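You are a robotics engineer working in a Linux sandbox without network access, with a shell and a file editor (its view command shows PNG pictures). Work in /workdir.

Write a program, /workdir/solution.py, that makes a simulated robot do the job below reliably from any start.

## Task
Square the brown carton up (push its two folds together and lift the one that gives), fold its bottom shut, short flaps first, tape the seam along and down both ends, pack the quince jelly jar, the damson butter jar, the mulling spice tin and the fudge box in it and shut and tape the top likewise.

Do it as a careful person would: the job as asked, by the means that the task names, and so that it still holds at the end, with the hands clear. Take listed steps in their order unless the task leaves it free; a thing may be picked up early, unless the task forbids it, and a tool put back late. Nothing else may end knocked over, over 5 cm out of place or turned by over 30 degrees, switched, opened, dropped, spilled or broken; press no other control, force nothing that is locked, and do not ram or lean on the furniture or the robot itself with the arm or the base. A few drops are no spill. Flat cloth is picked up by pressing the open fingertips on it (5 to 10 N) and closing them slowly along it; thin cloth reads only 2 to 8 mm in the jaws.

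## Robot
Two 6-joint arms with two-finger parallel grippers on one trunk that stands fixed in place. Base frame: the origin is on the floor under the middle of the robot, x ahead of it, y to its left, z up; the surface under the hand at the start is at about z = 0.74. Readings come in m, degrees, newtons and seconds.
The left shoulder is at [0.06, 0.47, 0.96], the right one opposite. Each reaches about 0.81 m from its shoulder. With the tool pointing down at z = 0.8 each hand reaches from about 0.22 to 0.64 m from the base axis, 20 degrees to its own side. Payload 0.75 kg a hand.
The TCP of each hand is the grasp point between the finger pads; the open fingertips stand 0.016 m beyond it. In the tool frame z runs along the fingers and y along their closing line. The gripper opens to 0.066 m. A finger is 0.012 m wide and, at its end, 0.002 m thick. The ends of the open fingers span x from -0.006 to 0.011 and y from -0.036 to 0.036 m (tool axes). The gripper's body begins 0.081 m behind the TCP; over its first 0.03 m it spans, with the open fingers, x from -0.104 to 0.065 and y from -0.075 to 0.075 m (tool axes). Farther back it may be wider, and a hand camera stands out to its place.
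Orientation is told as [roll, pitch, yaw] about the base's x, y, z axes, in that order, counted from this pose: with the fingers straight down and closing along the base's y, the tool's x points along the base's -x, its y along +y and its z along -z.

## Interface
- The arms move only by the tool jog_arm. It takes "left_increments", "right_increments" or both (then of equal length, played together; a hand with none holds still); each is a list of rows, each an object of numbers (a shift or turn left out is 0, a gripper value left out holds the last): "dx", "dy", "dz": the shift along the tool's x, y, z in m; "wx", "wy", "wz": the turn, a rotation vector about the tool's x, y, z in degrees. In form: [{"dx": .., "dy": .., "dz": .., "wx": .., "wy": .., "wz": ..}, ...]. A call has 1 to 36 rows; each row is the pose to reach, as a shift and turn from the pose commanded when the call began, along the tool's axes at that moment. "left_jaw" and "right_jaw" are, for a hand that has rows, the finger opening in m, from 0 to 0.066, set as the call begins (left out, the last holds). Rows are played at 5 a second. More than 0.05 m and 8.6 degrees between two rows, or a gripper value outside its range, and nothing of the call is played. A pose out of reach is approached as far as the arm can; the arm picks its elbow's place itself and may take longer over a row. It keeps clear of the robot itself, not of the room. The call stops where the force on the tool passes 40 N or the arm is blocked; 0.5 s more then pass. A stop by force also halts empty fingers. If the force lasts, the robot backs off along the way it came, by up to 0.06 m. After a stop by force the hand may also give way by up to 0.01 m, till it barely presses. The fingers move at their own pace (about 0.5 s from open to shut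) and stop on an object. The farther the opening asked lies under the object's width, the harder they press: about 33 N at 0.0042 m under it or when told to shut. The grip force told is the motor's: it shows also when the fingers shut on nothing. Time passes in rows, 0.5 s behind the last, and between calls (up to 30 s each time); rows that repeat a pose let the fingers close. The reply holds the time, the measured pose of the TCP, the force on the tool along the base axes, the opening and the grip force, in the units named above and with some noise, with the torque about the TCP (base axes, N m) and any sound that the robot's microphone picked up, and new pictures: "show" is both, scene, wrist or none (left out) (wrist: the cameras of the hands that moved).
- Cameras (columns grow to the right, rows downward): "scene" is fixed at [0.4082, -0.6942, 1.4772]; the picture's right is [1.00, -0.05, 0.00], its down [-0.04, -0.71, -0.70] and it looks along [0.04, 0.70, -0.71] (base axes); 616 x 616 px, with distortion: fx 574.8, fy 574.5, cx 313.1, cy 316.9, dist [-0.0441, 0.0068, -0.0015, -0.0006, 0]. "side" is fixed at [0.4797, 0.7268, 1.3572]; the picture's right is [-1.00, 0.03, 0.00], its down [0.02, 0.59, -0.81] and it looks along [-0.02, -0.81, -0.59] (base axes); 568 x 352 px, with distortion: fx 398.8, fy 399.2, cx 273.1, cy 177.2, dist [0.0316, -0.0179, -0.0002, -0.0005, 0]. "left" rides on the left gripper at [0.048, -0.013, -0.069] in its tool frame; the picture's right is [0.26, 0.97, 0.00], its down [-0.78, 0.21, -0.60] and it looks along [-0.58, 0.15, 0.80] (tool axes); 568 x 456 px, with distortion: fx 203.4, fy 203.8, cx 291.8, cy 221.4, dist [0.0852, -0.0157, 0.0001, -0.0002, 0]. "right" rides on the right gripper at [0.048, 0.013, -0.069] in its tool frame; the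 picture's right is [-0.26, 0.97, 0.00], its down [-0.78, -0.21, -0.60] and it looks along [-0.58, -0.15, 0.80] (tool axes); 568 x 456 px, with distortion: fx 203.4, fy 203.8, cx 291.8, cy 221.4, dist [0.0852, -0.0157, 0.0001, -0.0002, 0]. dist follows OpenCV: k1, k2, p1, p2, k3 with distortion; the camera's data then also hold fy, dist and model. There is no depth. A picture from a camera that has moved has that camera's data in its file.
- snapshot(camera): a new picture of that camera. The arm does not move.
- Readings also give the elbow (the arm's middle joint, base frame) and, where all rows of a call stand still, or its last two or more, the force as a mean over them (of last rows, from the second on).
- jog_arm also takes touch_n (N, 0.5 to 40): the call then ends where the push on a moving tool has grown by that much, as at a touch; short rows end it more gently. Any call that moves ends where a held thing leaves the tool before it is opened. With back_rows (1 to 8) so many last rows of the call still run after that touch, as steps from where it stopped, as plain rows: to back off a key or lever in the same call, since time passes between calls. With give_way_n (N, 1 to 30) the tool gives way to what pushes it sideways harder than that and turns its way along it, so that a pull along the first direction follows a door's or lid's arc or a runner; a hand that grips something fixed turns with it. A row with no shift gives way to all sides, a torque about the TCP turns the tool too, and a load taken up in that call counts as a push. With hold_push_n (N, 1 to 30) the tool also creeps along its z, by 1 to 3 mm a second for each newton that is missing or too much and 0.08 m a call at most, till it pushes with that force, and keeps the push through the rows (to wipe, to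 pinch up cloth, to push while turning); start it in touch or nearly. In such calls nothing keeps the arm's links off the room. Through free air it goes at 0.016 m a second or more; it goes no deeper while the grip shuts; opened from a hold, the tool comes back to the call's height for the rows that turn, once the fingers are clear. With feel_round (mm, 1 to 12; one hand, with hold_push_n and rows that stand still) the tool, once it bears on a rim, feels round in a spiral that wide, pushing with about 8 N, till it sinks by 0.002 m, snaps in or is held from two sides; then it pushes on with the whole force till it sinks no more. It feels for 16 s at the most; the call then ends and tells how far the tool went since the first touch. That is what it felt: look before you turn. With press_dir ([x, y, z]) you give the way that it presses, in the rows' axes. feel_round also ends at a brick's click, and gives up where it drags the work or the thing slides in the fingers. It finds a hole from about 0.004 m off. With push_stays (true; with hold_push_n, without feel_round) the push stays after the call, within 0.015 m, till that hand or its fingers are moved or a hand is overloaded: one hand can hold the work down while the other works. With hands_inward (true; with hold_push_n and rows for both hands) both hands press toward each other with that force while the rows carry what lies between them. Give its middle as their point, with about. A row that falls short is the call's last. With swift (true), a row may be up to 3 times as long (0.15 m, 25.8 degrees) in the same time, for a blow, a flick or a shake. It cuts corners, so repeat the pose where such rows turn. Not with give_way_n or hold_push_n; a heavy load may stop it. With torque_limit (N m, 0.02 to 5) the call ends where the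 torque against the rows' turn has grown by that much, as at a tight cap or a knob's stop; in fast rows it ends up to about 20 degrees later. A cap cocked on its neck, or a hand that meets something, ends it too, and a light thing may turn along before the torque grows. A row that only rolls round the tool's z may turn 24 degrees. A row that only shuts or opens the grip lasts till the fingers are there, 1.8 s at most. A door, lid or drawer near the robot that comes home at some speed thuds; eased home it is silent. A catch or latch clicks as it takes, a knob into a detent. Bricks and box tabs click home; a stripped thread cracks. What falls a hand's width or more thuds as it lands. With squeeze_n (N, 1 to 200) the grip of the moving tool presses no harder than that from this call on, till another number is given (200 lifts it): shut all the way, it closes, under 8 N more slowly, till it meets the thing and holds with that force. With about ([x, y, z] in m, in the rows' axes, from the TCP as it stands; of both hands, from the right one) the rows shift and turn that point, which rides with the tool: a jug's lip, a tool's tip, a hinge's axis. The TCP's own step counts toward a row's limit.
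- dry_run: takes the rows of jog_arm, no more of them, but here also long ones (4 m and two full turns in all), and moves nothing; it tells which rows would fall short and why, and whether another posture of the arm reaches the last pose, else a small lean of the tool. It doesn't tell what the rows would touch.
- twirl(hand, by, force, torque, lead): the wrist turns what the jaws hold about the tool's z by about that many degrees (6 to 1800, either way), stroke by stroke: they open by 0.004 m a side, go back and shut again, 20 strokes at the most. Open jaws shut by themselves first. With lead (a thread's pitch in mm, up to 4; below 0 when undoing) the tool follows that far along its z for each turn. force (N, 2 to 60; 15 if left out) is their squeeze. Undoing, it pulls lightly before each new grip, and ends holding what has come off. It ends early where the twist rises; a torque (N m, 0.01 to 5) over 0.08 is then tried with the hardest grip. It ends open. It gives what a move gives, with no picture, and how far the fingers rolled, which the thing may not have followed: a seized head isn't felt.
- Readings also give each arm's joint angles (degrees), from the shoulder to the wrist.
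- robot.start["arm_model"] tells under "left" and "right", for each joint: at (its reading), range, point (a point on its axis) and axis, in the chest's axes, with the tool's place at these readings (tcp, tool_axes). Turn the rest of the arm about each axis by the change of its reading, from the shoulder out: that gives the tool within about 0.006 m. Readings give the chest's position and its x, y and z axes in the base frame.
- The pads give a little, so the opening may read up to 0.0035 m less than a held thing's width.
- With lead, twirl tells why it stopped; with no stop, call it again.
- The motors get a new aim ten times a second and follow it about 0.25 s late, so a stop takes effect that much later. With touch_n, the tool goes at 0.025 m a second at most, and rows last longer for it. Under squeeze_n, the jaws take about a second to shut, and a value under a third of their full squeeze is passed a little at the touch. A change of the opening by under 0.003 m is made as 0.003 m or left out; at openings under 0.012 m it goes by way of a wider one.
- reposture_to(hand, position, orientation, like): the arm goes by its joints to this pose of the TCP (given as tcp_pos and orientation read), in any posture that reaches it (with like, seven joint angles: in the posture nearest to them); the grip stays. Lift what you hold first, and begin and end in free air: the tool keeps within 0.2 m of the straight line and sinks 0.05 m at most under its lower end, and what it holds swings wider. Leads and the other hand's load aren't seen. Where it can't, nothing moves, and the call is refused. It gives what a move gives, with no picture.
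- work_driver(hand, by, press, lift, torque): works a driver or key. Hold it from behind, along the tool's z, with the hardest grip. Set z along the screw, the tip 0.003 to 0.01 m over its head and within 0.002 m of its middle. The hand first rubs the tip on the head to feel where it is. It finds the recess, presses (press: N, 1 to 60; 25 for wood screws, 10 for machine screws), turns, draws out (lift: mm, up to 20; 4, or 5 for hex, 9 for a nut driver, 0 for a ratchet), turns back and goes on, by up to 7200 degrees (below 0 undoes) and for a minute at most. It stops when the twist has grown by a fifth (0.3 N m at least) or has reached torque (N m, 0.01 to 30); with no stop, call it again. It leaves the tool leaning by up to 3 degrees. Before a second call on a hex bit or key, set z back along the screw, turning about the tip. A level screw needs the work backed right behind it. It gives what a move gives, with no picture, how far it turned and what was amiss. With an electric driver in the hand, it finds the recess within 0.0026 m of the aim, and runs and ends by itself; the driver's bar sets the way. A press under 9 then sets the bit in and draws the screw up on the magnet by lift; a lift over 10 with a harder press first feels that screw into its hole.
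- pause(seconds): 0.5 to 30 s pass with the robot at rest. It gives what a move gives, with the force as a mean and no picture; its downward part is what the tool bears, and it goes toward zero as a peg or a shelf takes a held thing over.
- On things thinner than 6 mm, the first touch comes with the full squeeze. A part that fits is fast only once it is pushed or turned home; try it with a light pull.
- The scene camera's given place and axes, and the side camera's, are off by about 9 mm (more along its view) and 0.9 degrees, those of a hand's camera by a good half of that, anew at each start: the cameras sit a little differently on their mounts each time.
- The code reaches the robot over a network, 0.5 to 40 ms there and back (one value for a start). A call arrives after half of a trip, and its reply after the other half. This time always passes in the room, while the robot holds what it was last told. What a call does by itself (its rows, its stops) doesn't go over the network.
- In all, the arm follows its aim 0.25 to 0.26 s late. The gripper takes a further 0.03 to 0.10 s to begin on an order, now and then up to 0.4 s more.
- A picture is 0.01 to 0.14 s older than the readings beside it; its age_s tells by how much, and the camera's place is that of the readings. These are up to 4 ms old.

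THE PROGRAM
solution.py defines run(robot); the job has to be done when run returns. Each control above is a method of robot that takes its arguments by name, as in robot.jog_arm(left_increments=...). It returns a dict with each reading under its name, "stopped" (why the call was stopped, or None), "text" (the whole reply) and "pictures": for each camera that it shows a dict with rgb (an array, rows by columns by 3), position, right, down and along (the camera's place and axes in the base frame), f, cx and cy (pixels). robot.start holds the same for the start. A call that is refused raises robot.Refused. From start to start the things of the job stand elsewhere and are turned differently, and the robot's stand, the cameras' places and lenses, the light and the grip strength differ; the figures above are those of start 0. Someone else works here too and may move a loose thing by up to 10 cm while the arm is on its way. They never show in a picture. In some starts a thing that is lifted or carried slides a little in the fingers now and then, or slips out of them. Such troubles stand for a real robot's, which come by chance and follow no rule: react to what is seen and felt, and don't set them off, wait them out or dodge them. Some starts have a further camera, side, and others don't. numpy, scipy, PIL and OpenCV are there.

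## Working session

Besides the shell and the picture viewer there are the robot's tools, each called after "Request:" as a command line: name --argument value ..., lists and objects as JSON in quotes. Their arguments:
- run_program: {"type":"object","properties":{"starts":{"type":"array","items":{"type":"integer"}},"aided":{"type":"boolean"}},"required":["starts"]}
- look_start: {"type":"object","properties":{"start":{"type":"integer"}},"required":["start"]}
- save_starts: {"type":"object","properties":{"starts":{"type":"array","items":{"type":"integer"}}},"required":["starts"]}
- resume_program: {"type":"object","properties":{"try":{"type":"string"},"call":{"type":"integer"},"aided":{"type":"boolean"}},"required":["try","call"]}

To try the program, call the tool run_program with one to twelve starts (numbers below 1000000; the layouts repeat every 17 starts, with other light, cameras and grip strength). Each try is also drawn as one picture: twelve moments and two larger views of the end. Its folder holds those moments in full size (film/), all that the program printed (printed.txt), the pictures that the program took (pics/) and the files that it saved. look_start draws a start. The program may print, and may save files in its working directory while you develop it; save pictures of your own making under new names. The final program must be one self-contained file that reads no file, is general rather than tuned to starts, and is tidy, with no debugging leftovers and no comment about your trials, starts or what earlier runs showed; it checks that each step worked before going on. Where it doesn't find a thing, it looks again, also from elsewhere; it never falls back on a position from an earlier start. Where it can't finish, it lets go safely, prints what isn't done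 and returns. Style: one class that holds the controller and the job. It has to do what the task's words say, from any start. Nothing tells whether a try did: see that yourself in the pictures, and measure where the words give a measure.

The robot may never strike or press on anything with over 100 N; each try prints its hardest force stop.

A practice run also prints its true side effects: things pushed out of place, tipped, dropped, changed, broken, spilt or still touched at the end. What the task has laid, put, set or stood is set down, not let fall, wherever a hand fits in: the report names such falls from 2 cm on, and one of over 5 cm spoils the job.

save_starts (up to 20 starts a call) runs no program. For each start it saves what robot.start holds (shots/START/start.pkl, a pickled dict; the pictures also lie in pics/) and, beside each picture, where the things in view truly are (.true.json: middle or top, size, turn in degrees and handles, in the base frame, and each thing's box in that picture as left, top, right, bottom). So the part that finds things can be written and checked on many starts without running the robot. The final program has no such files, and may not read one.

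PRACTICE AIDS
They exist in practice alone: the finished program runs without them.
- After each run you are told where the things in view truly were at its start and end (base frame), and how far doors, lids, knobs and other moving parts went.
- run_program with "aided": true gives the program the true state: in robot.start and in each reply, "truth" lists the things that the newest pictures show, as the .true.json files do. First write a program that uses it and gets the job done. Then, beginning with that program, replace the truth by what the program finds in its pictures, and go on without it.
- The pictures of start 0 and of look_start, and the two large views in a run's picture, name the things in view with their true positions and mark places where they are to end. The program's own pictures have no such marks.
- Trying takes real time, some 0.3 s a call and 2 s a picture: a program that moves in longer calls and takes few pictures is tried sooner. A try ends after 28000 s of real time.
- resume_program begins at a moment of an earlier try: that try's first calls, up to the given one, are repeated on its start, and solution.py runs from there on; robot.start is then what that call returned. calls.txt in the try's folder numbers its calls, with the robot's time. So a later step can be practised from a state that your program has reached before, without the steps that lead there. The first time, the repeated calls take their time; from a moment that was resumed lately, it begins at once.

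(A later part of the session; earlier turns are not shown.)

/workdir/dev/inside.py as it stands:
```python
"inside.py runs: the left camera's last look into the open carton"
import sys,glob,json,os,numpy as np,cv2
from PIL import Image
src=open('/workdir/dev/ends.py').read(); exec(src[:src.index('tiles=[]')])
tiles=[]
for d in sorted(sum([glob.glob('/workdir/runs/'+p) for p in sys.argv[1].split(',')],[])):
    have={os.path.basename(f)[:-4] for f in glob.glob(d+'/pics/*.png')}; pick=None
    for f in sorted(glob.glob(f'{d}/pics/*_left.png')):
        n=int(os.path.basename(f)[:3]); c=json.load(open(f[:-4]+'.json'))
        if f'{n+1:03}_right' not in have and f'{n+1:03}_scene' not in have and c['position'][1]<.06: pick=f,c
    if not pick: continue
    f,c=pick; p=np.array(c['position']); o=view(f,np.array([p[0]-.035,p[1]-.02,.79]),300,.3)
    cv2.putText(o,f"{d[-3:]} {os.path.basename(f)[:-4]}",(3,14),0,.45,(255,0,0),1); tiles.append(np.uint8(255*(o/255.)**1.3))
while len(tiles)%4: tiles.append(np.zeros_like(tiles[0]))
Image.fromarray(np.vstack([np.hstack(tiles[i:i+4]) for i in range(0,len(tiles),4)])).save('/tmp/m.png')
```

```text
truly, at the start (base frame, m): brown carton middle [0.47, -0.19, 0.742], turned -90.0 degrees; quince jelly jar middle [0.487, 0.152, 0.784], turned 154.0 degrees; brown carton inside top [0.425, -0.19, 0.818], turned -90.0 degrees; damson butter jar middle [0.41, 0.199, 0.784], turned 154.0 degrees; mulling spice tin middle [0.54, 0.237, 0.773], turned 140.0 degrees; fudge box middle [0.463, 0.284, 0.766], turned 151.0 degrees; preserves board middle [0.475, 0.218, 0.744], turned 148.0 degrees; brown carton left bottom flap middle [0.385, -0.155, 0.748], turned to 0.0 degrees (shut 90.0, open 0.0); brown carton front bottom flap middle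 [0.381, -0.19, 0.742], turned to 0.0 degrees (shut 90.0, open 0.0); brown carton left wall middle [0.47, -0.155, 0.748], turned to 2.0 degrees (shut 90.0, open 0.0); brown carton back bottom flap middle [0.381, -0.34, 0.751], turned to 0.0 degrees (shut 90.0, open 0.0); brown carton right bottom flap middle [0.385, -0.375, 0.744], turned to -0.0 degrees (shut 90.0, open 0.0); brown carton left top flap middle [0.555, -0.155, 0.748], turned to 0.0 degrees (shut 90.0, open 0.0); brown carton back wall middle [0.47, -0.34, 0.751], turned to 178.0 degrees (shut 90.0, open 0.0)
truly, at the end (base frame, m): brown carton middle [0.359, -0.18, 0.792], turned 144.0 degrees; brown carton right top flap middle [0.343, -0.074, 0.839], turned to 90.0 degrees (shut 90.0, open 0.0); brown carton left top flap middle [0.463, -0.161, 0.839], turned to 90.0 degrees (shut 90.0, open 0.0); brown carton right wall middle [0.312, -0.052, 0.792], turned to 89.3 degrees (shut 90.0, open 0.0); brown carton left wall middle [0.494, -0.183, 0.792], turned to 89.3 degrees (shut 90.0, open 0.0); preserves board middle [0.475, 0.218, 0.744], turned 148.0 degrees; brown carton back top flap middle [0.425, -0.085, 0.843], turned to 90.3 degrees (shut 90.0, open 0.0); brown carton front top flap middle [0.381, -0.149, 0.843], turned to 90.3 degrees (shut 90.0, open 0.0); brown carton back wall middle [0.447, -0.054, 0.792], turned to 90.7 degrees (shut 90.0, open 0.0); red tape gun middle [0.531, -0.61, 0.769], turned -9.0 degrees; carton leaflet middle [0.793, -0.142, 0.873], turned -73.0 degrees
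truly, parts that move: brown carton left bottom flap turns from 90 (shut) to 0 (open) degrees: 0 at the start, 0 to 105.2 on the way, 89.7 at the end; brown carton front bottom flap turns from 90 (shut) to 0 (open) degrees: 0 at the start, -5.1 to 90.3 on the way, 90 at the end; brown carton left wall turns from 90 (shut) to 0 (open) degrees: 2 at the start, 2 to 135 on the way, 89.3 at the end; brown carton back bottom flap turns from 90 (shut) to 0 (open) degrees: 0 at the start, -0.6 to 90.3 on the way, 90 at the end; brown carton right bottom flap turns from 90 (shut) to 0 (open) degrees: -0 at the start, -0 to 107.1 on the way, 89.7 at the end; brown carton left top flap turns from 90 (shut) to 0 (open) degrees: 0 at the start, -1.7 to 101.7 on the way, 90 at the end; brown carton back wall turns from 90 (shut) to 0 (open) degrees: 178 at the start, 45 to 178 on the way, 90.7 at the end; brown carton right wall turns from 90 (shut) to 0 (open) degrees: 2 at the start, 2 to 135 on the way, 89.3 at the end
The carton is packed, shut and taped.

start 564: the program ran to its end; ended at 674 s after 568 calls; force stops 0; side effects: none; picture: runs/099_start564/film.png
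truly, at the start (base frame, m): brown carton middle [0.37, -0.19, 0.742], turned -90.0 degrees; quince jelly jar middle [0.373, 0.185, 0.784], turned 82.0 degrees; brown carton inside top [0.325, -0.19, 0.818], turned -90.0 degrees; damson butter jar middle [0.395, 0.272, 0.784], turned 82.0 degrees; mulling spice tin middle [0.47, 0.161, 0.773], turned 68.0 degrees; fudge box middle [0.492, 0.248, 0.766], turned 79.0 degrees; brown carton left bottom flap middle [0.285, -0.155, 0.748], turned to 0.0 degrees (shut 90.0, open 0.0); brown carton left wall middle [0.37, -0.155, 0.748], turned to 2.0 degrees (shut 90.0, open 0.0); brown carton front bottom flap middle [0.281, -0.19, 0.742], turned to 0.0 degrees (shut 90.0, open 0.0); brown carton left top flap middle [0.455, -0.155, 0.748], turned to 0.0 degrees (shut 90.0, open 0.0); brown carton front top flap middle [0.459, -0.19, 0.742], turned to 0.0 degrees (shut 90.0, open 0.0); brown carton back bottom flap middle [0.281, -0.34, 0.751], turned to 0.0 degrees (shut 90.0, open 0.0); brown carton back wall middle [0.37, -0.34, 0.751], turned to 178.0 degrees (shut 90.0, open 0.0); brown carton right bottom flap middle [0.285, -0.375, 0.744], turned to -0.0 degrees (shut 90.0, open 0.0); brown carton right wall middle [0.37, -0.375, 0.744], turned to 2.0 degrees (shut 90.0, open 0.0); brown carton back top flap middle [0.459, -0.34, 0.751], turned to 0.0 degrees (shut 90.0, open 0.0)
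truly, at the end (base frame, m): brown carton middle [0.347, -0.215, 0.792], turned 148.0 degrees; brown carton right top flap middle [0.325, -0.11, 0.839], turned to 90.0 degrees (shut 90.0, open 0.0); brown carton left top flap middle [0.449, -0.189, 0.839], turned to 90.0 degrees (shut 90.0, open 0.0); brown carton right wall middle [0.292, -0.09, 0.792], turned to 89.2 degrees (shut 90.0, open 0.0); brown carton left wall middle [0.482, -0.208, 0.792], turned to 89.2 degrees (shut 90.0, open 0.0); brown carton back top flap middle [0.407, -0.116, 0.843], turned to 90.3 degrees (shut 90.0, open 0.0); brown carton front top flap middle [0.367, -0.183, 0.843], turned to 90.3 degrees (shut 90.0, open 0.0); preserves board middle [0.432, 0.216, 0.744], turned 76.0 degrees; brown carton back wall middle [0.427, -0.084, 0.792], turned to 90.8 degrees (shut 90.0, open 0.0); red tape gun middle [0.445, -0.634, 0.769], turned -6.0 degrees; brown carton front bottom flap middle [0.367, -0.183, 0.742], turned to 90.0 degrees (shut 90.0, open 0.0); carton leaflet middle [0.688, -0.175, 0.873], turned -90.0 degrees
truly, parts that move: brown carton left bottom flap turns from 90 (shut) to 0 (open) degrees: 0 at the start, 0 to 104.5 on the way, 89.7 at the end; brown carton left wall turns from 90 (shut) to 0 (open) degrees: 2 at the start, 2 to 135 on the way, 89.2 at the end; brown carton front bottom flap turns from 90 (shut) to 0 (open) degrees: 0 at the start, -5.3 to 90.3 on the way, 90 at the end; brown carton left top flap turns from 90 (shut) to 0 (open) degrees: 0 at the start, -2 to 104.2 on the way, 90 at the end; brown carton front top flap turns from 90 (shut) to 0 (open) degrees: 0 at the start, -110.6 to 90.3 on the way, 90.3 at the end; brown carton back bottom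 flap turns from 90 (shut) to 0 (open) degrees: 0 at the start, -1.5 to 90.3 on the way, 90 at the end; brown carton back wall turns from 90 (shut) to 0 (open) degrees: 178 at the start, 45 to 178 on the way, 90.8 at the end; brown carton right bottom flap turns from 90 (shut) to 0 (open) degrees: -0 at the start, -0 to 108.1 on the way, 89.7 at the end
Trying again, as the fudge box slipped out of the fingers
The carton is packed, shut and taped.

start 565: the program ran to its end; ended at 605 s after 506 calls; force stops 0; side effects: none; picture: runs/099_start565/film.png
truly, at the start (base frame, m): brown carton middle [0.37, -0.04, 0.742], turned -90.0 degrees; quince jelly jar middle [0.446, 0.358, 0.784], turned -79.0 degrees; brown carton inside top [0.325, -0.04, 0.818], turned -90.0 degrees; damson butter jar middle [0.453, 0.268, 0.784], turned -79.0 degrees; mulling spice tin middle [0.347, 0.35, 0.773], turned -93.0 degrees; fudge box middle [0.354, 0.26, 0.766], turned -82.0 degrees; brown carton left bottom flap middle [0.285, -0.005, 0.748], turned to 0.0 degrees (shut 90.0, open 0.0); brown carton front bottom flap middle [0.281, -0.04, 0.742], turned to 0.0 degrees (shut 90.0, open 0.0); brown carton left wall middle [0.37, -0.005, 0.748], turned to 2.0 degrees (shut 90.0, open 0.0); preserves board middle [0.4, 0.309, 0.744], turned -85.0 degrees; brown carton back bottom flap middle [0.281, -0.19, 0.751], turned to 0.0 degrees (shut 90.0, open 0.0); brown carton back wall middle [0.37, -0.19, 0.751], turned to 178.0 degrees (shut 90.0, open 0.0); brown carton left top flap middle [0.455, -0.005, 0.748], turned to 0.0 degrees (shut 90.0, open 0.0); brown carton front top flap middle [0.459, -0.04, 0.742], turned to 0.0 degrees (shut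 90.0, open 0.0); brown carton back top flap middle [0.459, -0.19, 0.751], turned to 0.0 degrees (shut 90.0, open 0.0)
truly, at the end (base frame, m): brown carton middle [0.343, -0.215, 0.792], turned 146.0 degrees; red tape gun middle [0.435, -0.456, 0.769], turned 17.0 degrees; brown carton right top flap middle [0.325, -0.109, 0.839], turned to 90.0 degrees (shut 90.0, open 0.0); brown carton left top flap middle [0.446, -0.193, 0.839], turned to 90.0 degrees (shut 90.0, open 0.0); brown carton right wall middle [0.293, -0.087, 0.792], turned to 88.9 degrees (shut 90.0, open 0.0); brown carton left wall middle [0.478, -0.214, 0.792], turned to 88.9 degrees (shut 90.0, open 0.0); brown carton back top flap middle [0.406, -0.118, 0.843], turned to 90.3 degrees (shut 90.0, open 0.0); brown carton front top flap middle [0.365, -0.183, 0.843], turned to 90.1 degrees (shut 90.0, open 0.0); brown carton back wall middle [0.428, -0.087, 0.792], turned to 91.1 degrees (shut 90.0, open 0.0); preserves board middle [0.4, 0.309, 0.744], turned -85.0 degrees; carton leaflet middle [0.696, -0.008, 0.873], turned -107.0 degrees
truly, parts that move: brown carton left bottom flap turns from 90 (shut) to 0 (open) degrees: 0 at the start, 0 to 105.1 on the way, 89.7 at the end; brown carton front bottom flap turns from 90 (shut) to 0 (open) degrees: 0 at the start, -4.9 to 90.3 on the way, 90 at the end; brown carton left wall turns from 90 (shut) to 0 (open) degrees: 2 at the start, 2 to 135 on the way, 88.9 at the end; brown carton back bottom flap turns from 90 (shut) to 0 (open) degrees: 0 at the start, -1.5 to 90.3 on the way, 90 at the end; brown carton back wall turns from 90 (shut) to 0 (open) degrees: 178 at the start, 45 to 178 on the way, 91.1 at the end; brown carton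 left top flap turns from 90 (shut) to 0 (open) degrees: 0 at the start, -2.3 to 100.8 on the way, 90 at the end; brown carton front top flap turns from 90 (shut) to 0 (open) degrees: 0 at the start, -112.1 to 90.3 on the way, 90.1 at the end; brown carton back top flap turns from 90 (shut) to 0 (open) degrees: 0 at the start, -107.4 to 90.3 on the way, 90.3 at the end
The carton is packed, shut and taped.

start 566: the program ran to its end; ended at 631 s after 527 calls; force stops 0; side effects: none; picture: runs/099_start566/film.png
truly, at the start (base frame, m): brown carton middle [0.42, -0.14, 0.742], turned -90.0 degrees; quince jelly jar middle [0.538, 0.287, 0.784], turned -96.0 degrees; brown carton inside top [0.375, -0.14, 0.818], turned -90.0 degrees; damson butter jar middle [0.519, 0.199, 0.784], turned -96.0 degrees; mulling spice tin middle [0.44, 0.308, 0.773], turned -110.0 degrees; fudge box middle [0.422, 0.22, 0.766], turned -99.0 degrees; brown carton left bottom flap middle [0.335, -0.105, 0.748], turned to 0.0 degrees (shut 90.0, open 0.0); brown carton front bottom flap middle [0.331, -0.14, 0.742], turned to 0.0 degrees (shut 90.0, open 0.0); brown carton left wall middle [0.42, -0.105, 0.748], turned to 2.0 degrees (shut 90.0, open 0.0); preserves board middle [0.48, 0.254, 0.744], turned -102.0 degrees; brown carton back bottom flap middle [0.331, -0.29, 0.751], turned to 0.0 degrees (shut 90.0, open 0.0); brown carton back wall middle [0.42, -0.29, 0.751], turned to 178.0 degrees (shut 90.0, open 0.0); brown carton left top flap middle [0.505, -0.105, 0.748], turned to 0.0 degrees (shut 90.0, open 0.0); brown carton front top flap middle [0.509, -0.14, 0.742], turned to 0.0 degrees (shut 90.0, open 0.0); brown carton right bottom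 flap middle [0.335, -0.325, 0.744], turned to -0.0 degrees (shut 90.0, open 0.0); brown carton back top flap middle [0.509, -0.29, 0.751], turned to 0.0 degrees (shut 90.0, open 0.0)
truly, at the end (base frame, m): brown carton middle [0.342, -0.216, 0.793], turned 150.0 degrees; red tape gun middle [0.451, -0.513, 0.769], turned 3.0 degrees; brown carton left top flap middle [0.445, -0.186, 0.839], turned to 90.0 degrees (shut 90.0, open 0.0); brown carton right top flap middle [0.318, -0.112, 0.839], turned to 90.0 degrees (shut 90.0, open 0.0); brown carton left wall middle [0.478, -0.205, 0.793], turned to 90.2 degrees (shut 90.0, open 0.0); brown carton right wall middle [0.285, -0.093, 0.793], turned to 90.2 degrees (shut 90.0, open 0.0); brown carton front top flap middle [0.362, -0.182, 0.844], turned to 88.8 degrees (shut 90.0, open 0.0); brown carton back top flap middle [0.401, -0.116, 0.843], turned to 90.3 degrees (shut 90.0, open 0.0); brown carton back wall middle [0.42, -0.083, 0.792], turned to 89.8 degrees (shut 90.0, open 0.0); preserves board middle [0.48, 0.254, 0.744], turned -102.0 degrees; carton leaflet middle [0.747, -0.111, 0.873], turned -108.0 degrees
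truly, parts that move: brown carton left bottom flap turns from 90 (shut) to 0 (open) degrees: 0 at the start, 0 to 104 on the way, 89.7 at the end; brown carton front bottom flap turns from 90 (shut) to 0 (open) degrees: 0 at the start, -6.2 to 90.3 on the way, 89.2 at the end; brown carton left wall turns from 90 (shut) to 0 (open) degrees: 2 at the start, 2 to 135 on the way, 90.2 at the end; brown carton back bottom flap turns from 90 (shut) to 0 (open) degrees: 0 at the start, -1.6 to 90.3 on the way, 89.9 at the end; brown carton back wall turns from 90 (shut) to 0 (open) degrees: 178 at the start, 45 to 178 on the way, 89.8 at the end; brown carton left top flap turns from 90 (shut) to 0 (open) degrees: 0 at the start, -5 to 103.7 on the way, 90 at the end; brown carton front top flap turns from 90 (shut) to 0 (open) degrees: 0 at the start, -113.2 to 90.3 on the way, 88.8 at the end; brown carton right bottom flap turns from 90 (shut) to 0 (open) degrees: -0 at the start, -0 to 110.8 on the way, 89.7 at the end
The carton is packed, shut and taped.

start 567: the program ran to its end; ended at 688 s after 612 calls; force stops 0; side effects: none; picture: runs/099_start567/film.png
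truly, at the start (base frame, m): brown carton middle [0.37, -0.14, 0.742], turned -90.0 degrees; quince jelly jar middle [0.354, 0.187, 0.784], turned -173.0 degrees; brown carton inside top [0.325, -0.14, 0.818], turned -90.0 degrees; damson butter jar middle [0.264, 0.185, 0.784], turned -173.0 degrees; mulling spice tin middle [0.352, 0.287, 0.773], turned 173.0 degrees; fudge box middle [0.262, 0.285, 0.766], turned -176.0 degrees; brown carton left wall middle [0.37, -0.105, 0.748], turned to 2.0 degrees (shut 90.0, open 0.0); brown carton left top flap middle [0.455, -0.105, 0.748], turned to 0.0 degrees (shut 90.0, open 0.0); brown carton front top flap middle [0.459, -0.14, 0.742], turned to 0.0 degrees (shut 90.0, open 0.0); brown carton left bottom flap middle [0.285, -0.105, 0.748], turned to 0.0 degrees (shut 90.0, open 0.0); brown carton back wall middle [0.37, -0.29, 0.751], turned to 178.0 degrees (shut 90.0, open 0.0); brown carton front bottom flap middle [0.281, -0.14, 0.742], turned to 0.0 degrees (shut 90.0, open 0.0); brown carton back top flap middle [0.459, -0.29, 0.751], turned to 0.0 degrees (shut 90.0, open 0.0); brown carton back bottom flap middle [0.281, -0.29, 0.751], turned to 0.0 degrees (shut 90.0, open 0.0); carton leaflet middle [0.7, -0.109, 0.873], turned -77.0 degrees; preserves board middle [0.308, 0.236, 0.744], turned -179.0 degrees
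truly, at the end (base frame, m): brown carton middle [0.343, -0.22, 0.792], turned 148.0 degrees; brown carton right top flap middle [0.321, -0.115, 0.839], turned to 90.0 degrees (shut 90.0, open 0.0); brown carton left top flap middle [0.445, -0.194, 0.839], turned to 90.0 degrees (shut 90.0, open 0.0); red tape gun middle [0.484, -0.564, 0.769], turned -24.0 degrees; preserves board middle [0.308, 0.236, 0.744], turned -179.0 degrees; brown carton right wall middle [0.289, -0.095, 0.792], turned to 89.2 degrees (shut 90.0, open 0.0); brown carton left wall middle [0.478, -0.214, 0.792], turned to 89.2 degrees (shut 90.0, open 0.0); brown carton back top flap middle [0.403, -0.122, 0.843], turned to 90.3 degrees (shut 90.0, open 0.0); brown carton front top flap middle [0.363, -0.188, 0.843], turned to 90.2 degrees (shut 90.0, open 0.0); brown carton back wall middle [0.424, -0.089, 0.792], turned to 90.8 degrees (shut 90.0, open 0.0); carton leaflet middle [0.7, -0.109, 0.873], turned -77.0 degrees
truly, parts that move: brown carton left wall turns from 90 (shut) to 0 (open) degrees: 2 at the start, 2 to 135 on the way, 89.2 at the end; brown carton left top flap turns from 90 (shut) to 0 (open) degrees: 0 at the start, -1.5 to 101.9 on the way, 90 at the end; brown carton front top flap turns from 90 (shut) to 0 (open) degrees: 0 at the start, -113.5 to 90.3 on the way, 90.2 at the end; brown carton left bottom flap turns from 90 (shut) to 0 (open) degrees: 0 at the start, 0 to 103.3 on the way, 89.7 at the end; brown carton back wall turns from 90 (shut) to 0 (open) degrees: 178 at the start, 45 to 178 on the way, 90.8 at the end; brown carton front bottom flap turns from 90 (shut) to 0 (open) degrees: 0 at the start, -5.1 to 90.3 on the way, 89.6 at the end; brown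 carton back top flap turns from 90 (shut) to 0 (open) degrees: 0 at the start, -105.7 to 90.3 on the way, 90.3 at the end; brown carton back bottom flap turns from 90 (shut) to 0 (open) degrees: 0 at the start, -1.5 to 90.3 on the way, 90 at the end
Trying again, as the tape did not take on the near wall
Trying again, as the tape ran off the seam
Trying again, as the tape ran off the seam
The carton is packed, shut and taped.

start 568: the program ran to its end; ended at 575 s after 511 calls; force stops 0; side effects: none; picture: runs/099_start568/film.png
truly, at the start (base frame, m): brown carton middle [0.47, -0.09, 0.742], turned -90.0 degrees; quince jelly jar middle [0.573, 0.348, 0.784], turned -101.0 degrees; brown carton inside top [0.425, -0.09, 0.818], turned -90.0 degrees; damson butter jar middle [0.547, 0.262, 0.784], turned -101.0 degrees; mulling spice tin middle [0.477, 0.377, 0.773], turned -115.0 degrees; fudge box middle [0.452, 0.29, 0.766], turned -104.0 degrees; brown carton left bottom flap middle [0.385, -0.055, 0.748], turned to 0.0 degrees (shut 90.0, open 0.0); brown carton front bottom flap middle [0.381, -0.09, 0.742], turned to 0.0 degrees (shut 90.0, open 0.0); brown carton left wall middle [0.47, -0.055, 0.748], turned to 2.0 degrees (shut 90.0, open 0.0); brown carton back bottom flap middle [0.381, -0.24, 0.751], turned to 0.0 degrees (shut 90.0, open 0.0); brown carton back wall middle [0.47, -0.24, 0.751], turned to 178.0 degrees (shut 90.0, open 0.0); brown carton right bottom flap middle [0.385, -0.275, 0.744], turned to -0.0 degrees (shut 90.0, open 0.0); brown carton left top flap middle [0.555, -0.055, 0.748], turned to 0.0 degrees (shut 90.0, open 0.0); brown carton front top flap middle [0.559, -0.09, 0.742],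 turned to 0.0 degrees (shut 90.0, open 0.0); brown carton right wall middle [0.47, -0.275, 0.744], turned to 2.0 degrees (shut 90.0, open 0.0); brown carton back top flap middle [0.559, -0.24, 0.751], turned to 0.0 degrees (shut 90.0, open 0.0)
truly, at the end (base frame, m): brown carton middle [0.356, -0.184, 0.792], turned 144.0 degrees; red tape gun middle [0.513, -0.439, 0.769], turned -12.0 degrees; brown carton right top flap middle [0.342, -0.079, 0.839], turned to 90.0 degrees (shut 90.0, open 0.0); brown carton left top flap middle [0.461, -0.165, 0.839], turned to 90.0 degrees (shut 90.0, open 0.0); brown carton right wall middle [0.311, -0.056, 0.792], turned to 90.4 degrees (shut 90.0, open 0.0); brown carton left wall middle [0.492, -0.188, 0.792], turned to 90.4 degrees (shut 90.0, open 0.0); brown carton back top flap middle [0.425, -0.091, 0.843], turned to 90.3 degrees (shut 90.0, open 0.0); brown carton front top flap middle [0.378, -0.153, 0.843], turned to 90.3 degrees (shut 90.0, open 0.0); brown carton back wall middle [0.447, -0.06, 0.792], turned to 89.6 degrees (shut 90.0, open 0.0); preserves board middle [0.512, 0.319, 0.744], turned -107.0 degrees
truly, parts that move: brown carton left bottom flap turns from 90 (shut) to 0 (open) degrees: 0 at the start, 0 to 105.4 on the way, 89.7 at the end; brown carton front bottom flap turns from 90 (shut) to 0 (open) degrees: 0 at the start, -5.2 to 90.3 on the way, 90 at the end; brown carton left wall turns from 90 (shut) to 0 (open) degrees: 2 at the start, 2 to 135 on the way, 90.4 at the end; brown carton back bottom flap turns from 90 (shut) to 0 (open) degrees: 0 at the start, -1.5 to 90.3 on the way, 90 at the end; brown carton back wall turns from 90 (shut) to 0 (open) degrees: 178 at the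 start, 45 to 178 on the way, 89.6 at the end; brown carton right bottom flap turns from 90 (shut) to 0 (open) degrees: -0 at the start, -0 to 109.1 on the way, 89.7 at the end; brown carton left top flap turns from 90 (shut) to 0 (open) degrees: 0 at the start, -1.7 to 102.6 on the way, 90 at the end; brown carton front top flap turns from 90 (shut) to 0 (open) degrees: 0 at the start, -111.7 to 90.3 on the way, 90.3 at the end
The carton is packed, shut and taped.

start 569: the program ran to its end; ended at 651 s after 535 calls; force stops 0; side effects: none; picture: runs/099_start569/film.png
truly, at the start (base frame, m): brown carton middle [0.42, -0.14, 0.742], turned -90.0 degrees; quince jelly jar middle [0.514, 0.244, 0.784], turned -85.0 degrees; brown carton inside top [0.375, -0.14, 0.818], turned -90.0 degrees; damson butter jar middle [0.512, 0.154, 0.784], turned -85.0 degrees; mulling spice tin middle [0.414, 0.245, 0.773], turned -99.0 degrees; fudge box middle [0.412, 0.155, 0.766], turned -88.0 degrees; brown carton left bottom flap middle [0.335, -0.105, 0.748], turned to 0.0 degrees (shut 90.0, open 0.0); brown carton front bottom flap middle [0.331, -0.14, 0.742], turned to 0.0 degrees (shut 90.0, open 0.0); brown carton left wall middle [0.42, -0.105, 0.748], turned to 2.0 degrees (shut 90.0, open 0.0); brown carton back bottom flap middle [0.331, -0.29, 0.751], turned to 0.0 degrees (shut 90.0, open 0.0); brown carton back wall middle [0.42, -0.29, 0.751], turned to 178.0 degrees (shut 90.0, open 0.0); brown carton left top flap middle [0.505, -0.105, 0.748], turned to 0.0 degrees (shut 90.0, open 0.0); brown carton front top flap middle [0.509, -0.14, 0.742], turned to 0.0 degrees (shut 90.0, open 0.0); brown carton right bottom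 flap middle [0.335, -0.325, 0.744], turned to -0.0 degrees (shut 90.0, open 0.0); preserves board middle [0.463, 0.2, 0.744], turned -91.0 degrees; brown carton right wall middle [0.42, -0.325, 0.744], turned to 2.0 degrees (shut 90.0, open 0.0)
truly, at the end (base frame, m): brown carton middle [0.345, -0.22, 0.792], turned 146.0 degrees; brown carton right top flap middle [0.326, -0.114, 0.839], turned to 90.0 degrees (shut 90.0, open 0.0); brown carton left top flap middle [0.447, -0.198, 0.839], turned to 90.0 degrees (shut 90.0, open 0.0); red tape gun middle [0.507, -0.577, 0.769], turned -6.0 degrees; brown carton right wall middle [0.294, -0.093, 0.792], turned to 89.0 degrees (shut 90.0, open 0.0); brown carton left wall middle [0.479, -0.219, 0.792], turned to 89.0 degrees (shut 90.0, open 0.0); brown carton back top flap middle [0.407, -0.123, 0.843], turned to 90.3 degrees (shut 90.0, open 0.0); brown carton front top flap middle [0.366, -0.189, 0.843], turned to 90.3 degrees (shut 90.0, open 0.0); preserves board middle [0.463, 0.2, 0.744], turned -91.0 degrees; brown carton back wall middle [0.429, -0.092, 0.792], turned to 91.0 degrees (shut 90.0, open 0.0); carton leaflet middle [0.764, -0.188, 0.873], turned -90.0 degrees
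truly, parts that move: brown carton left bottom flap turns from 90 (shut) to 0 (open) degrees: 0 at the start, 0 to 103.4 on the way, 89.7 at the end; brown carton front bottom flap turns from 90 (shut) to 0 (open) degrees: 0 at the start, -5.1 to 90.3 on the way, 90 at the end; brown carton left wall turns from 90 (shut) to 0 (open) degrees: 2 at the start, 2 to 135 on the way, 89 at the end; brown carton back bottom flap turns from 90 (shut) to 0 (open) degrees: 0 at the start, -1.5 to 90.3 on the way, 90 at the end; brown carton back wall turns from 90 (shut) to 0 (open) degrees: 178 at the start, 45 to 178 on the way, 91 at the end; brown carton left top flap turns from 90 (shut) to 0 (open) degrees: 0 at the start, -2.5 to 100.5 on the way, 90 at the end; brown carton front top flap turns from 90 (shut) to 0 (open) degrees: 0 at the start, -112.3 to 90.3 on the way, 90.3 at the end; brown carton right bottom flap turns from 90 (shut) to 0 (open) degrees: -0 at the start, -0 to 107.4 on the way, 89.7 at the end
The carton is packed, shut and taped.

start 570: the program ran to its end; ended at 672 s after 586 calls; force stops 0; side effects: none; picture: runs/099_start570/film.png
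truly, at the start (base frame, m): brown carton middle [0.37, -0.19, 0.742], turned -90.0 degrees; quince jelly jar middle [0.327, 0.146, 0.784], turned 99.0 degrees; brown carton inside top [0.325, -0.19, 0.818], turned -90.0 degrees; damson butter jar middle [0.322, 0.236, 0.784], turned 99.0 degrees; mulling spice tin middle [0.427, 0.152, 0.773], turned 85.0 degrees; fudge box middle [0.422, 0.242, 0.766], turned 96.0 degrees; brown carton left wall middle [0.37, -0.155, 0.748], turned to 2.0 degrees (shut 90.0, open 0.0); brown carton left bottom flap middle [0.285, -0.155, 0.748], turned to 0.0 degrees (shut 90.0, open 0.0); brown carton front bottom flap middle [0.281, -0.19, 0.742], turned to 0.0 degrees (shut 90.0, open 0.0); brown carton left top flap middle [0.455, -0.155, 0.748], turned to 0.0 degrees (shut 90.0, open 0.0); brown carton front top flap middle [0.459, -0.19, 0.742], turned to 0.0 degrees (shut 90.0, open 0.0); preserves board middle [0.375, 0.194, 0.744], turned 93.0 degrees; brown carton back wall middle [0.37, -0.34, 0.751], turned to 178.0 degrees (shut 90.0, open 0.0); brown carton back bottom flap middle [0.281, -0.34, 0.751], turned to 0.0 degrees (shut 90.0, open 0.0); brown carton back top flap middle [0.459, -0.34, 0.751], turned to 0.0 degrees (shut 90.0, open 0.0); brown carton right wall middle [0.37, -0.375, 0.744], turned to 2.0 degrees (shut 90.0, open 0.0)
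truly, at the end (base frame, m): brown carton middle [0.349, -0.209, 0.792], turned 146.0 degrees; preserves board middle [0.375, 0.194, 0.744], turned 93.0 degrees; brown carton left top flap middle [0.453, -0.186, 0.839], turned to 90.0 degrees (shut 90.0, open 0.0); brown carton right top flap middle [0.331, -0.104, 0.839], turned to 90.0 degrees (shut 90.0, open 0.0); brown carton left wall middle [0.485, -0.207, 0.792], turned to 90.0 degrees (shut 90.0, open 0.0); brown carton right wall middle [0.299, -0.082, 0.792], turned to 90.0 degrees (shut 90.0, open 0.0); brown carton front top flap middle [0.37, -0.177, 0.843], turned to 90.3 degrees (shut 90.0, open 0.0); brown carton back top flap middle [0.414, -0.113, 0.843], turned to 90.3 degrees (shut 90.0, open 0.0); brown carton back wall middle [0.435, -0.081, 0.792], turned to 90.0 degrees (shut 90.0, open 0.0); carton leaflet middle [0.71, -0.264, 0.873], turned -80.0 degrees; red tape gun middle [0.469, -0.694, 0.769], turned 40.0 degrees; brown carton front bottom flap middle [0.37, -0.177, 0.742], turned to 90.0 degrees (shut 90.0, open 0.0)
truly, parts that move: brown carton left wall turns from 90 (shut) to 0 (open) degrees: 2 at the start, 2 to 135 on the way, 90 at the end; brown carton left bottom flap turns from 90 (shut) to 0 (open) degrees: 0 at the start, 0 to 105.8 on the way, 89.7 at the end; brown carton front bottom flap turns from 90 (shut) to 0 (open) degrees: 0 at the start, -5.9 to 90.3 on the way, 90 at the end; brown carton left top flap turns from 90 (shut) to 0 (open) degrees: 0 at the start, -2.1 to 106.2 on the way, 90 at the end; brown carton front top flap turns from 90 (shut) to 0 (open) degrees: 0 at the start, -110.4 to 90.3 on the way, 90.3 at the end; brown carton back wall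 turns from 90 (shut) to 0 (open) degrees: 178 at the start, 45 to 178 on the way, 90 at the end; brown carton back bottom flap turns from 90 (shut) to 0 (open) degrees: 0 at the start, -0.8 to 90.3 on the way, 90 at the end; brown carton back top flap turns from 90 (shut) to 0 (open) degrees: 0 at the start, -109.3 to 90.3 on the way, 90.3 at the end
Trying again, as the tape gun slipped out of the fingers
The carton is packed, shut and taped.

start 571: the program ran to its end; ended at 650 s after 547 calls; force stops 0; side effects: none; picture: runs/099_start571/film.png
truly, at the start (base frame, m): brown carton middle [0.37, -0.24, 0.742], turned -90.0 degrees; quince jelly jar middle [0.421, 0.183, 0.784], turned -115.0 degrees; brown carton inside top [0.325, -0.24, 0.818], turned -90.0 degrees; damson butter jar middle [0.375, 0.106, 0.784], turned -115.0 degrees; mulling spice tin middle [0.335, 0.234, 0.773], turned -129.0 degrees; fudge box middle [0.289, 0.157, 0.766], turned -118.0 degrees; preserves board middle [0.355, 0.17, 0.744], turned -121.0 degrees; brown carton left wall middle [0.37, -0.205, 0.748], turned to 2.0 degrees (shut 90.0, open 0.0); brown carton left bottom flap middle [0.285, -0.205, 0.748], turned to 0.0 degrees (shut 90.0, open 0.0); brown carton front bottom flap middle [0.281, -0.24, 0.742], turned to 0.0 degrees (shut 90.0, open 0.0); brown carton left top flap middle [0.455, -0.205, 0.748], turned to 0.0 degrees (shut 90.0, open 0.0); brown carton front top flap middle [0.459, -0.24, 0.742], turned to 0.0 degrees (shut 90.0, open 0.0); brown carton back wall middle [0.37, -0.39, 0.751], turned to 178.0 degrees (shut 90.0, open 0.0); brown carton back bottom flap middle [0.281, -0.39, 0.751], turned to 0.0 degrees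 (shut 90.0, open 0.0); brown carton back top flap middle [0.459, -0.39, 0.751], turned to 0.0 degrees (shut 90.0, open 0.0); brown carton right wall middle [0.37, -0.425, 0.744], turned to 2.0 degrees (shut 90.0, open 0.0)
truly, at the end (base frame, m): brown carton middle [0.342, -0.229, 0.792], turned 146.0 degrees; preserves board middle [0.355, 0.17, 0.744], turned -121.0 degrees; brown carton right top flap middle [0.322, -0.122, 0.839], turned to 90.0 degrees (shut 90.0, open 0.0); brown carton left top flap middle [0.443, -0.206, 0.839], turned to 90.0 degrees (shut 90.0, open 0.0); brown carton right wall middle [0.29, -0.102, 0.792], turned to 88.2 degrees (shut 90.0, open 0.0); brown carton left wall middle [0.476, -0.227, 0.792], turned to 88.2 degrees (shut 90.0, open 0.0); brown carton back top flap middle [0.403, -0.131, 0.843], turned to 90.3 degrees (shut 90.0, open 0.0); brown carton front top flap middle [0.363, -0.197, 0.843], turned to 90.3 degrees (shut 90.0, open 0.0); brown carton back wall middle [0.424, -0.099, 0.792], turned to 91.8 degrees (shut 90.0, open 0.0); red tape gun middle [0.441, -0.67, 0.769], turned -14.0 degrees; carton leaflet middle [0.713, -0.296, 0.873], turned -81.0 degrees
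truly, parts that move: brown carton left wall turns from 90 (shut) to 0 (open) degrees: 2 at the start, 2 to 135 on the way, 88.2 at the end; brown carton left bottom flap turns from 90 (shut) to 0 (open) degrees: 0 at the start, 0 to 105.5 on the way, 89.7 at the end; brown carton front bottom flap turns from 90 (shut) to 0 (open) degrees: 0 at the start, -5.9 to 90.3 on the way, 90 at the end; brown carton left top flap turns from 90 (shut) to 0 (open) degrees: 0 at the start, -2 to 99.9 on the way, 90 at the end; brown carton front top flap turns from 90 (shut) to 0 (open) degrees: 0 at the start, -109.1 to 90.3 on the way, 90.3 at the end; brown carton back wall turns from 90 (shut) to 0 (open) degrees: 178 at the start, 45 to 178 on the way, 91.8 at the end; brown carton back bottom flap turns from 90 (shut) to 0 (open) degrees: 0 at the start, -0.4 to 90.3 on the way, 90 at the end; brown carton back top flap turns from 90 (shut) to 0 (open) degrees: 0 at the start, -108.7 to 90.3 on the way, 90.3 at the end
The carton is packed, shut and taped.
```

```bash
cd /workdir/dev; python3 ends.py "099_*" near,top; cp /tmp/m.png /tmp/m_ends.png; python3 inside.py "099_*"; cp /tmp/m.png /tmp/m_in.png; cd ..; sed -n 431,648p src/d_job.py
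```

```text
    def gun_grip(self, droop, height=0.0):
        """The right hand's pose on the gun at its resting place, the handle lifted so that the head droops."""
        middle, yaw = self.gun
        head = vec(0.15, 0, -0.025)
        point = middle + rot_z(yaw) @ (head + rot_y(droop) @ (GUN_GRIP - head))
        return point + vec(0, 0, height - TCP_TO_TIP), aim(yaw, 0, 180)

    def gun_pose(self, a, h, tilt, b=0.0, yaw=0):
        """The right hand's pose for the roller's middle at a, b, h, the handle tilted toward the near end."""
        gun = rot_z(self.turn + yaw) @ rot_y(-tilt) @ np.array([[0, 1, 0], [0, 0, -1], [-1, 0, 0]])
        middle, seated = gun_in_hand(self.gun_seat)
        axes = gun @ seated.T
        return self.at(a, b + self.aside, h) - gun @ GUN_ROLLER - axes @ middle, axes

    def roller(self):
        """The roller's a, b and h."""
        (point, axes), (middle, seated) = self.pose('right'), gun_in_hand(self.gun_seat)
        return (point + axes @ (middle + seated @ GUN_ROLLER) - self.at(0, self.aside, 0)) @ rot_z(self.turn)

    def find_gun(self):
        self.look_twice(lambda: self.see_gun(self.gun[0][:2], 0.13), 'tape gun')

    def over_gun(self):
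        point, axes = self.gun_grip(0, 0.16)
        return point + rot_z(self.gun[1]) @ vec(0.025, 0, 0), lean(self.gun[1], 8, axes)

    def suit_gun_to_wrist(self):
        """The wrist has a dead sector; there the jaws turn the gun by a few degrees as they shut."""
        middle, yaw = self.gun
        grip = middle + rot_z(yaw) @ GUN_GRIP
        toward = np.degrees(np.arctan2(grip[1] - SHOULDER['right'][1], grip[0] - SHOULDER['right'][0]))
        if abs(yaw - toward) < 10:
            yaw = toward + (10 if yaw - toward > -3 else -10)
        self.gun = grip - rot_z(yaw) @ GUN_GRIP, yaw

    def take_gun(self):
        self.suit_gun_to_wrist()
        self.move(right=self.over_gun(), right_jaw=OPEN, swing=True)
        self.find_gun()
        self.suit_gun_to_wrist()
        self.move(right=self.gun_grip(0, 0.07), swing=True)
        self.move(right=[self.gun_grip(0, 0.04), self.gun_grip(0)], step=0.018)
        self.take('right', 'tape gun', 0.015, 0.035, hold=4, squeeze_n=10)
        self.move(right=[self.gun_grip(droop) for droop in sweep(4, GUN_DROOP, 4)])
        self.grip('right', 0.0, squeeze_n=200)
        self.gun_lifted = True
        self.move(right=self.gun_grip(GUN_DROOP, 0.07))
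        self.see_gun_in_hand()

    def fetch_gun(self):
        self.retry(self.take_gun, self.drop_gun_grip)

    def drop_gun_grip(self):
        """After trouble the gun is laid down, to be taken afresh."""
        if self.gun_lifted:
            self.lay_gun_down()
        self.release('right', OPEN, squeeze_n=200)
        self.back_off('right')

    def lay_gun_down(self):
        if self.gun_lifted:
            self.move(right=self.gun_grip(GUN_DROOP, 0.09), swing=True)
            self.gun_lifted = False
            lowering = [self.gun_grip(droop) for droop in sweep(GUN_DROOP, 0, 5)]
            self.move(right=[self.gun_grip(GUN_DROOP, 0.02)] + lowering, step=0.02)
        self.release('right', OPEN)

    def put_gun_back(self):
        self.retry(self.lay_gun_down, lambda: self.back_off('right'))
        self.move(right=[self.gun_grip(0, 0.07), self.over_gun()], swing=True)
        self.find_gun()

    def lay_tape(self):
        self.retry(self.stroke, self.break_off_stroke, 4)
        self.lift_gun(left=[raised(self.goal['left'], 0.09), self.lookout('left')])
        if self.rips:
            raise RuntimeError('the tape has not parted')
        self.check_shut()

    def stroke(self):
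        """Lays one strip: up the far wall, along the seam and down the near wall."""
        if not self.gun_lifted:
            self.fetch_gun()
        self.move(right=[self.gun_pose(0.13, 0.06, 14, -0.14), self.gun_pose(0.143, 0.045, 14)], swing=True)
        self.see_gun_in_hand()
        self.rips, self.aside = 0, 0.0
        self.tape_far_wall()
        self.tape_seam()
        self.tape_near_wall()

    def lift_gun(self, **other_hand):
        """Takes the gun off the carton and aside, which parts a tape that is not yet cut."""
        a, _, h = self.roller()
        a, tilt = (-0.16, 38) if a < -0.11 else (0.143 if a > 0.11 else a, 14)
        self.move(right=self.gun_pose(a, h + 0.015, tilt), step=0.012)
        self.move(right=[self.gun_pose(a, 0.07, tilt), self.gun_pose(-0.02, 0.08, 15, -0.17)], **other_hand)

    def break_off_stroke(self):
        if self.gun_lifted:
            self.lift_gun()
        else:
            self.back_off('right')
        self.find_carton(shear=1.5)

    def on_far_wall(self, a, h, tilt):
        return self.gun_pose(a, h, tilt, WALL_LANE)

    def tape_far_wall(self):
        """Each rip tells of 2 cm laid. Tape takes only near the wall's middle, so it is tried to either side too."""
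        self.move(right=self.on_far_wall(0.143, 0.045, 14))
        for self.aside in (0.0, 0.01, -0.01):
            self.move(right=self.on_far_wall(0.143, -0.055, 14), step=0.02)
            self.move(right=self.on_far_wall(0.118, -0.055, 9), step=0.01)
            for h, tilt in ((-0.055, 3), (-0.045, 4), (-0.035, 6), (-0.025, 8), (-0.015, 10)):
                self.move(right=self.on_far_wall(0.088, h, tilt), step=0.004)
            if self.rips > 1:
                return self.move(right=self.on_far_wall(0.088, -0.005, 12), step=0.004)
            self.move(right=self.on_far_wall(0.143, -0.015, 14), step=0.012)
        raise RuntimeError('the tape did not take on the far wall')

    def tape_seam(self):
        """Rolls over the far edge, and along the seam till the roller drops off the near edge."""
        before = self.rips
        for stretch in (((0.1, 0.012), (0.095, 0.014)), ((0.085, 0), (0.05, -0.004))):
            self.move(right=[self.gun_pose(a, h, 10, 0.002) for a, h in stretch], step=0.008)
            self.see_gun_in_hand()
        if self.rips <= before:
            raise RuntimeError('the tape did not take on the seam')
        b = 0.003 - np.clip(self.roller()[1], -0.01, 0.01)
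        self.hold_beside_seam()
        self.move(right=[self.gun_pose(-0.02, -0.008, 10, b), self.gun_pose(-0.1, -0.008, 12, b + 0.003)], step=0.012)
        press = self.lag('right')[2]
        for a in np.arange(-0.112, -0.16, -0.008):
            self.move(right=self.gun_pose(a, -0.008, 14, b + 0.005))
            if self.lag('right')[2] < press - 0.005:
                break
        if self.rips < before + 3:
            raise RuntimeError('the tape ran off the seam')

    def hold_beside_seam(self):
        """The left hand makes way for the gun and holds the carton down by its left edge."""
        axes = aim(self.turn - 70, 55)
        if np.linalg.norm(to_rotvec(axes.T @ self.goal['left'][1])) > 18:
            self.move(left=(self.at(-0.04, 0, 0.05), aim(self.turn, 50)))
            self.move(left=[(self.at(-0.08, 0.07, 0.06), aim(self.turn - 30, 30)), (self.at(0, 0.06, 0.04), axes)],
                      swing=True)
            self.move(left=[(self.at(0, 0.052, 0.004), axes), (self.at(-0.003, 0.063, -0.028), axes)],
                      left_jaw=0.04, step=0.018)

    def on_near_wall(self, a, h, tilt=64):
        """The head points a little to the left, as it gives to the right when it presses."""
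        return self.gun_pose(a, h, tilt, WALL_LANE, 4)

    def tape_near_wall(self):
        """Presses in just under the edge, short of sliding the carton, and rolls down while the tape takes."""
        along = rot_z(self.turn)[:, 0]
        self.move(right=[self.on_near_wall(-0.135, -0.004, 30), self.on_near_wall(-0.14, 0.002, 60)], step=0.012)
        before = self.most_rips = self.rips
        for self.aside in self.aside + vec(0, 0.01, -0.01, 0.016, -0.016):
            self.see_gun_in_hand()
            self.move(right=self.on_near_wall(-0.135, -0.008), step=0.012)
            rips = self.rips
            for push in (0.02, 0.006, 0.006, 0.006, 0.006, 0.006):
                self.steer_roller(-0.008, push * along)
                if self.rips != rips or self.lag('right') @ along < -0.012:
                    break
            for h in (-0.029, -0.045):
                self.steer_roller(h)
                if self.rips <= before:
                    break
            if self.most_rips > before + 1:
                return self.cut_tape()
            if self.rips < before:
                break
            self.move(right=(self.goal['right'][0] - 0.04 * along, self.goal['right'][1]), step=0.012)
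        raise RuntimeError('the tape did not take on the near wall')

    def steer_roller(self, h, shift=0.0):
        """Takes the roller to a height. The gun sags in the jaws as it presses, so it is seen anew."""
        point, axes = raised(self.goal['right'], h - self.roller()[2])
        self.move(right=(point + shift, axes), step=0.004, hold=1)
        self.see_gun_in_hand()

    def cut_tape(self):
        """Rocks the gun back till its blade bites."""
        a, _, h = self.roller()
        for tilt in (47, 40, 34):
            if self.rips:
                self.move(right=self.on_near_wall(a + 0.012, h, tilt), hold=1)

    def end_view(self, hand):
        """A pose from which the left hand's camera sees the near end wall, and the right hand's the far one."""
        side = 1 if hand == 'left' else -1
        return self.at(-0.2 * side, 0.17 * side, 0.135), aim(self.turn + 41 - 90 * side, 47)

    def strip_is_whole(self, depth):
        """Whether the tape is seen all along the seam and so far down both end walls."""
        self.move(**self.both(self.end_view), swing=True)
        self.check_shut()
        near, far = self.shoot(*HANDS)
        seam = [(a, 0.001) for a in np.linspace(-0.1, 0.1, 11)]
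        tints = [np.maximum(self.tape_tint(near, seam), self.tape_tint(far, seam))]
        tints += [self.tape_tint(view, [(a, -h) for h in (0.012, 0.028, depth)])
                  for view, a in ((near, -0.1135), (far, 0.1135))]
        return np.concatenate(tints).min() > 0.1

    def check_tape(self):
        """A strip that has a gap or ends short is taped over."""
        if not self.strip_is_whole(0.044):
            print('Taping again, as the strip is not whole')
            self.hold_beside_seam()
            self.lay_tape()
            self.put_gun_back()
            if not self.strip_is_whole(0.03):
                raise RuntimeError('the strip is not whole')

    # ---------------------------------------------------------------- turning over and packing
```

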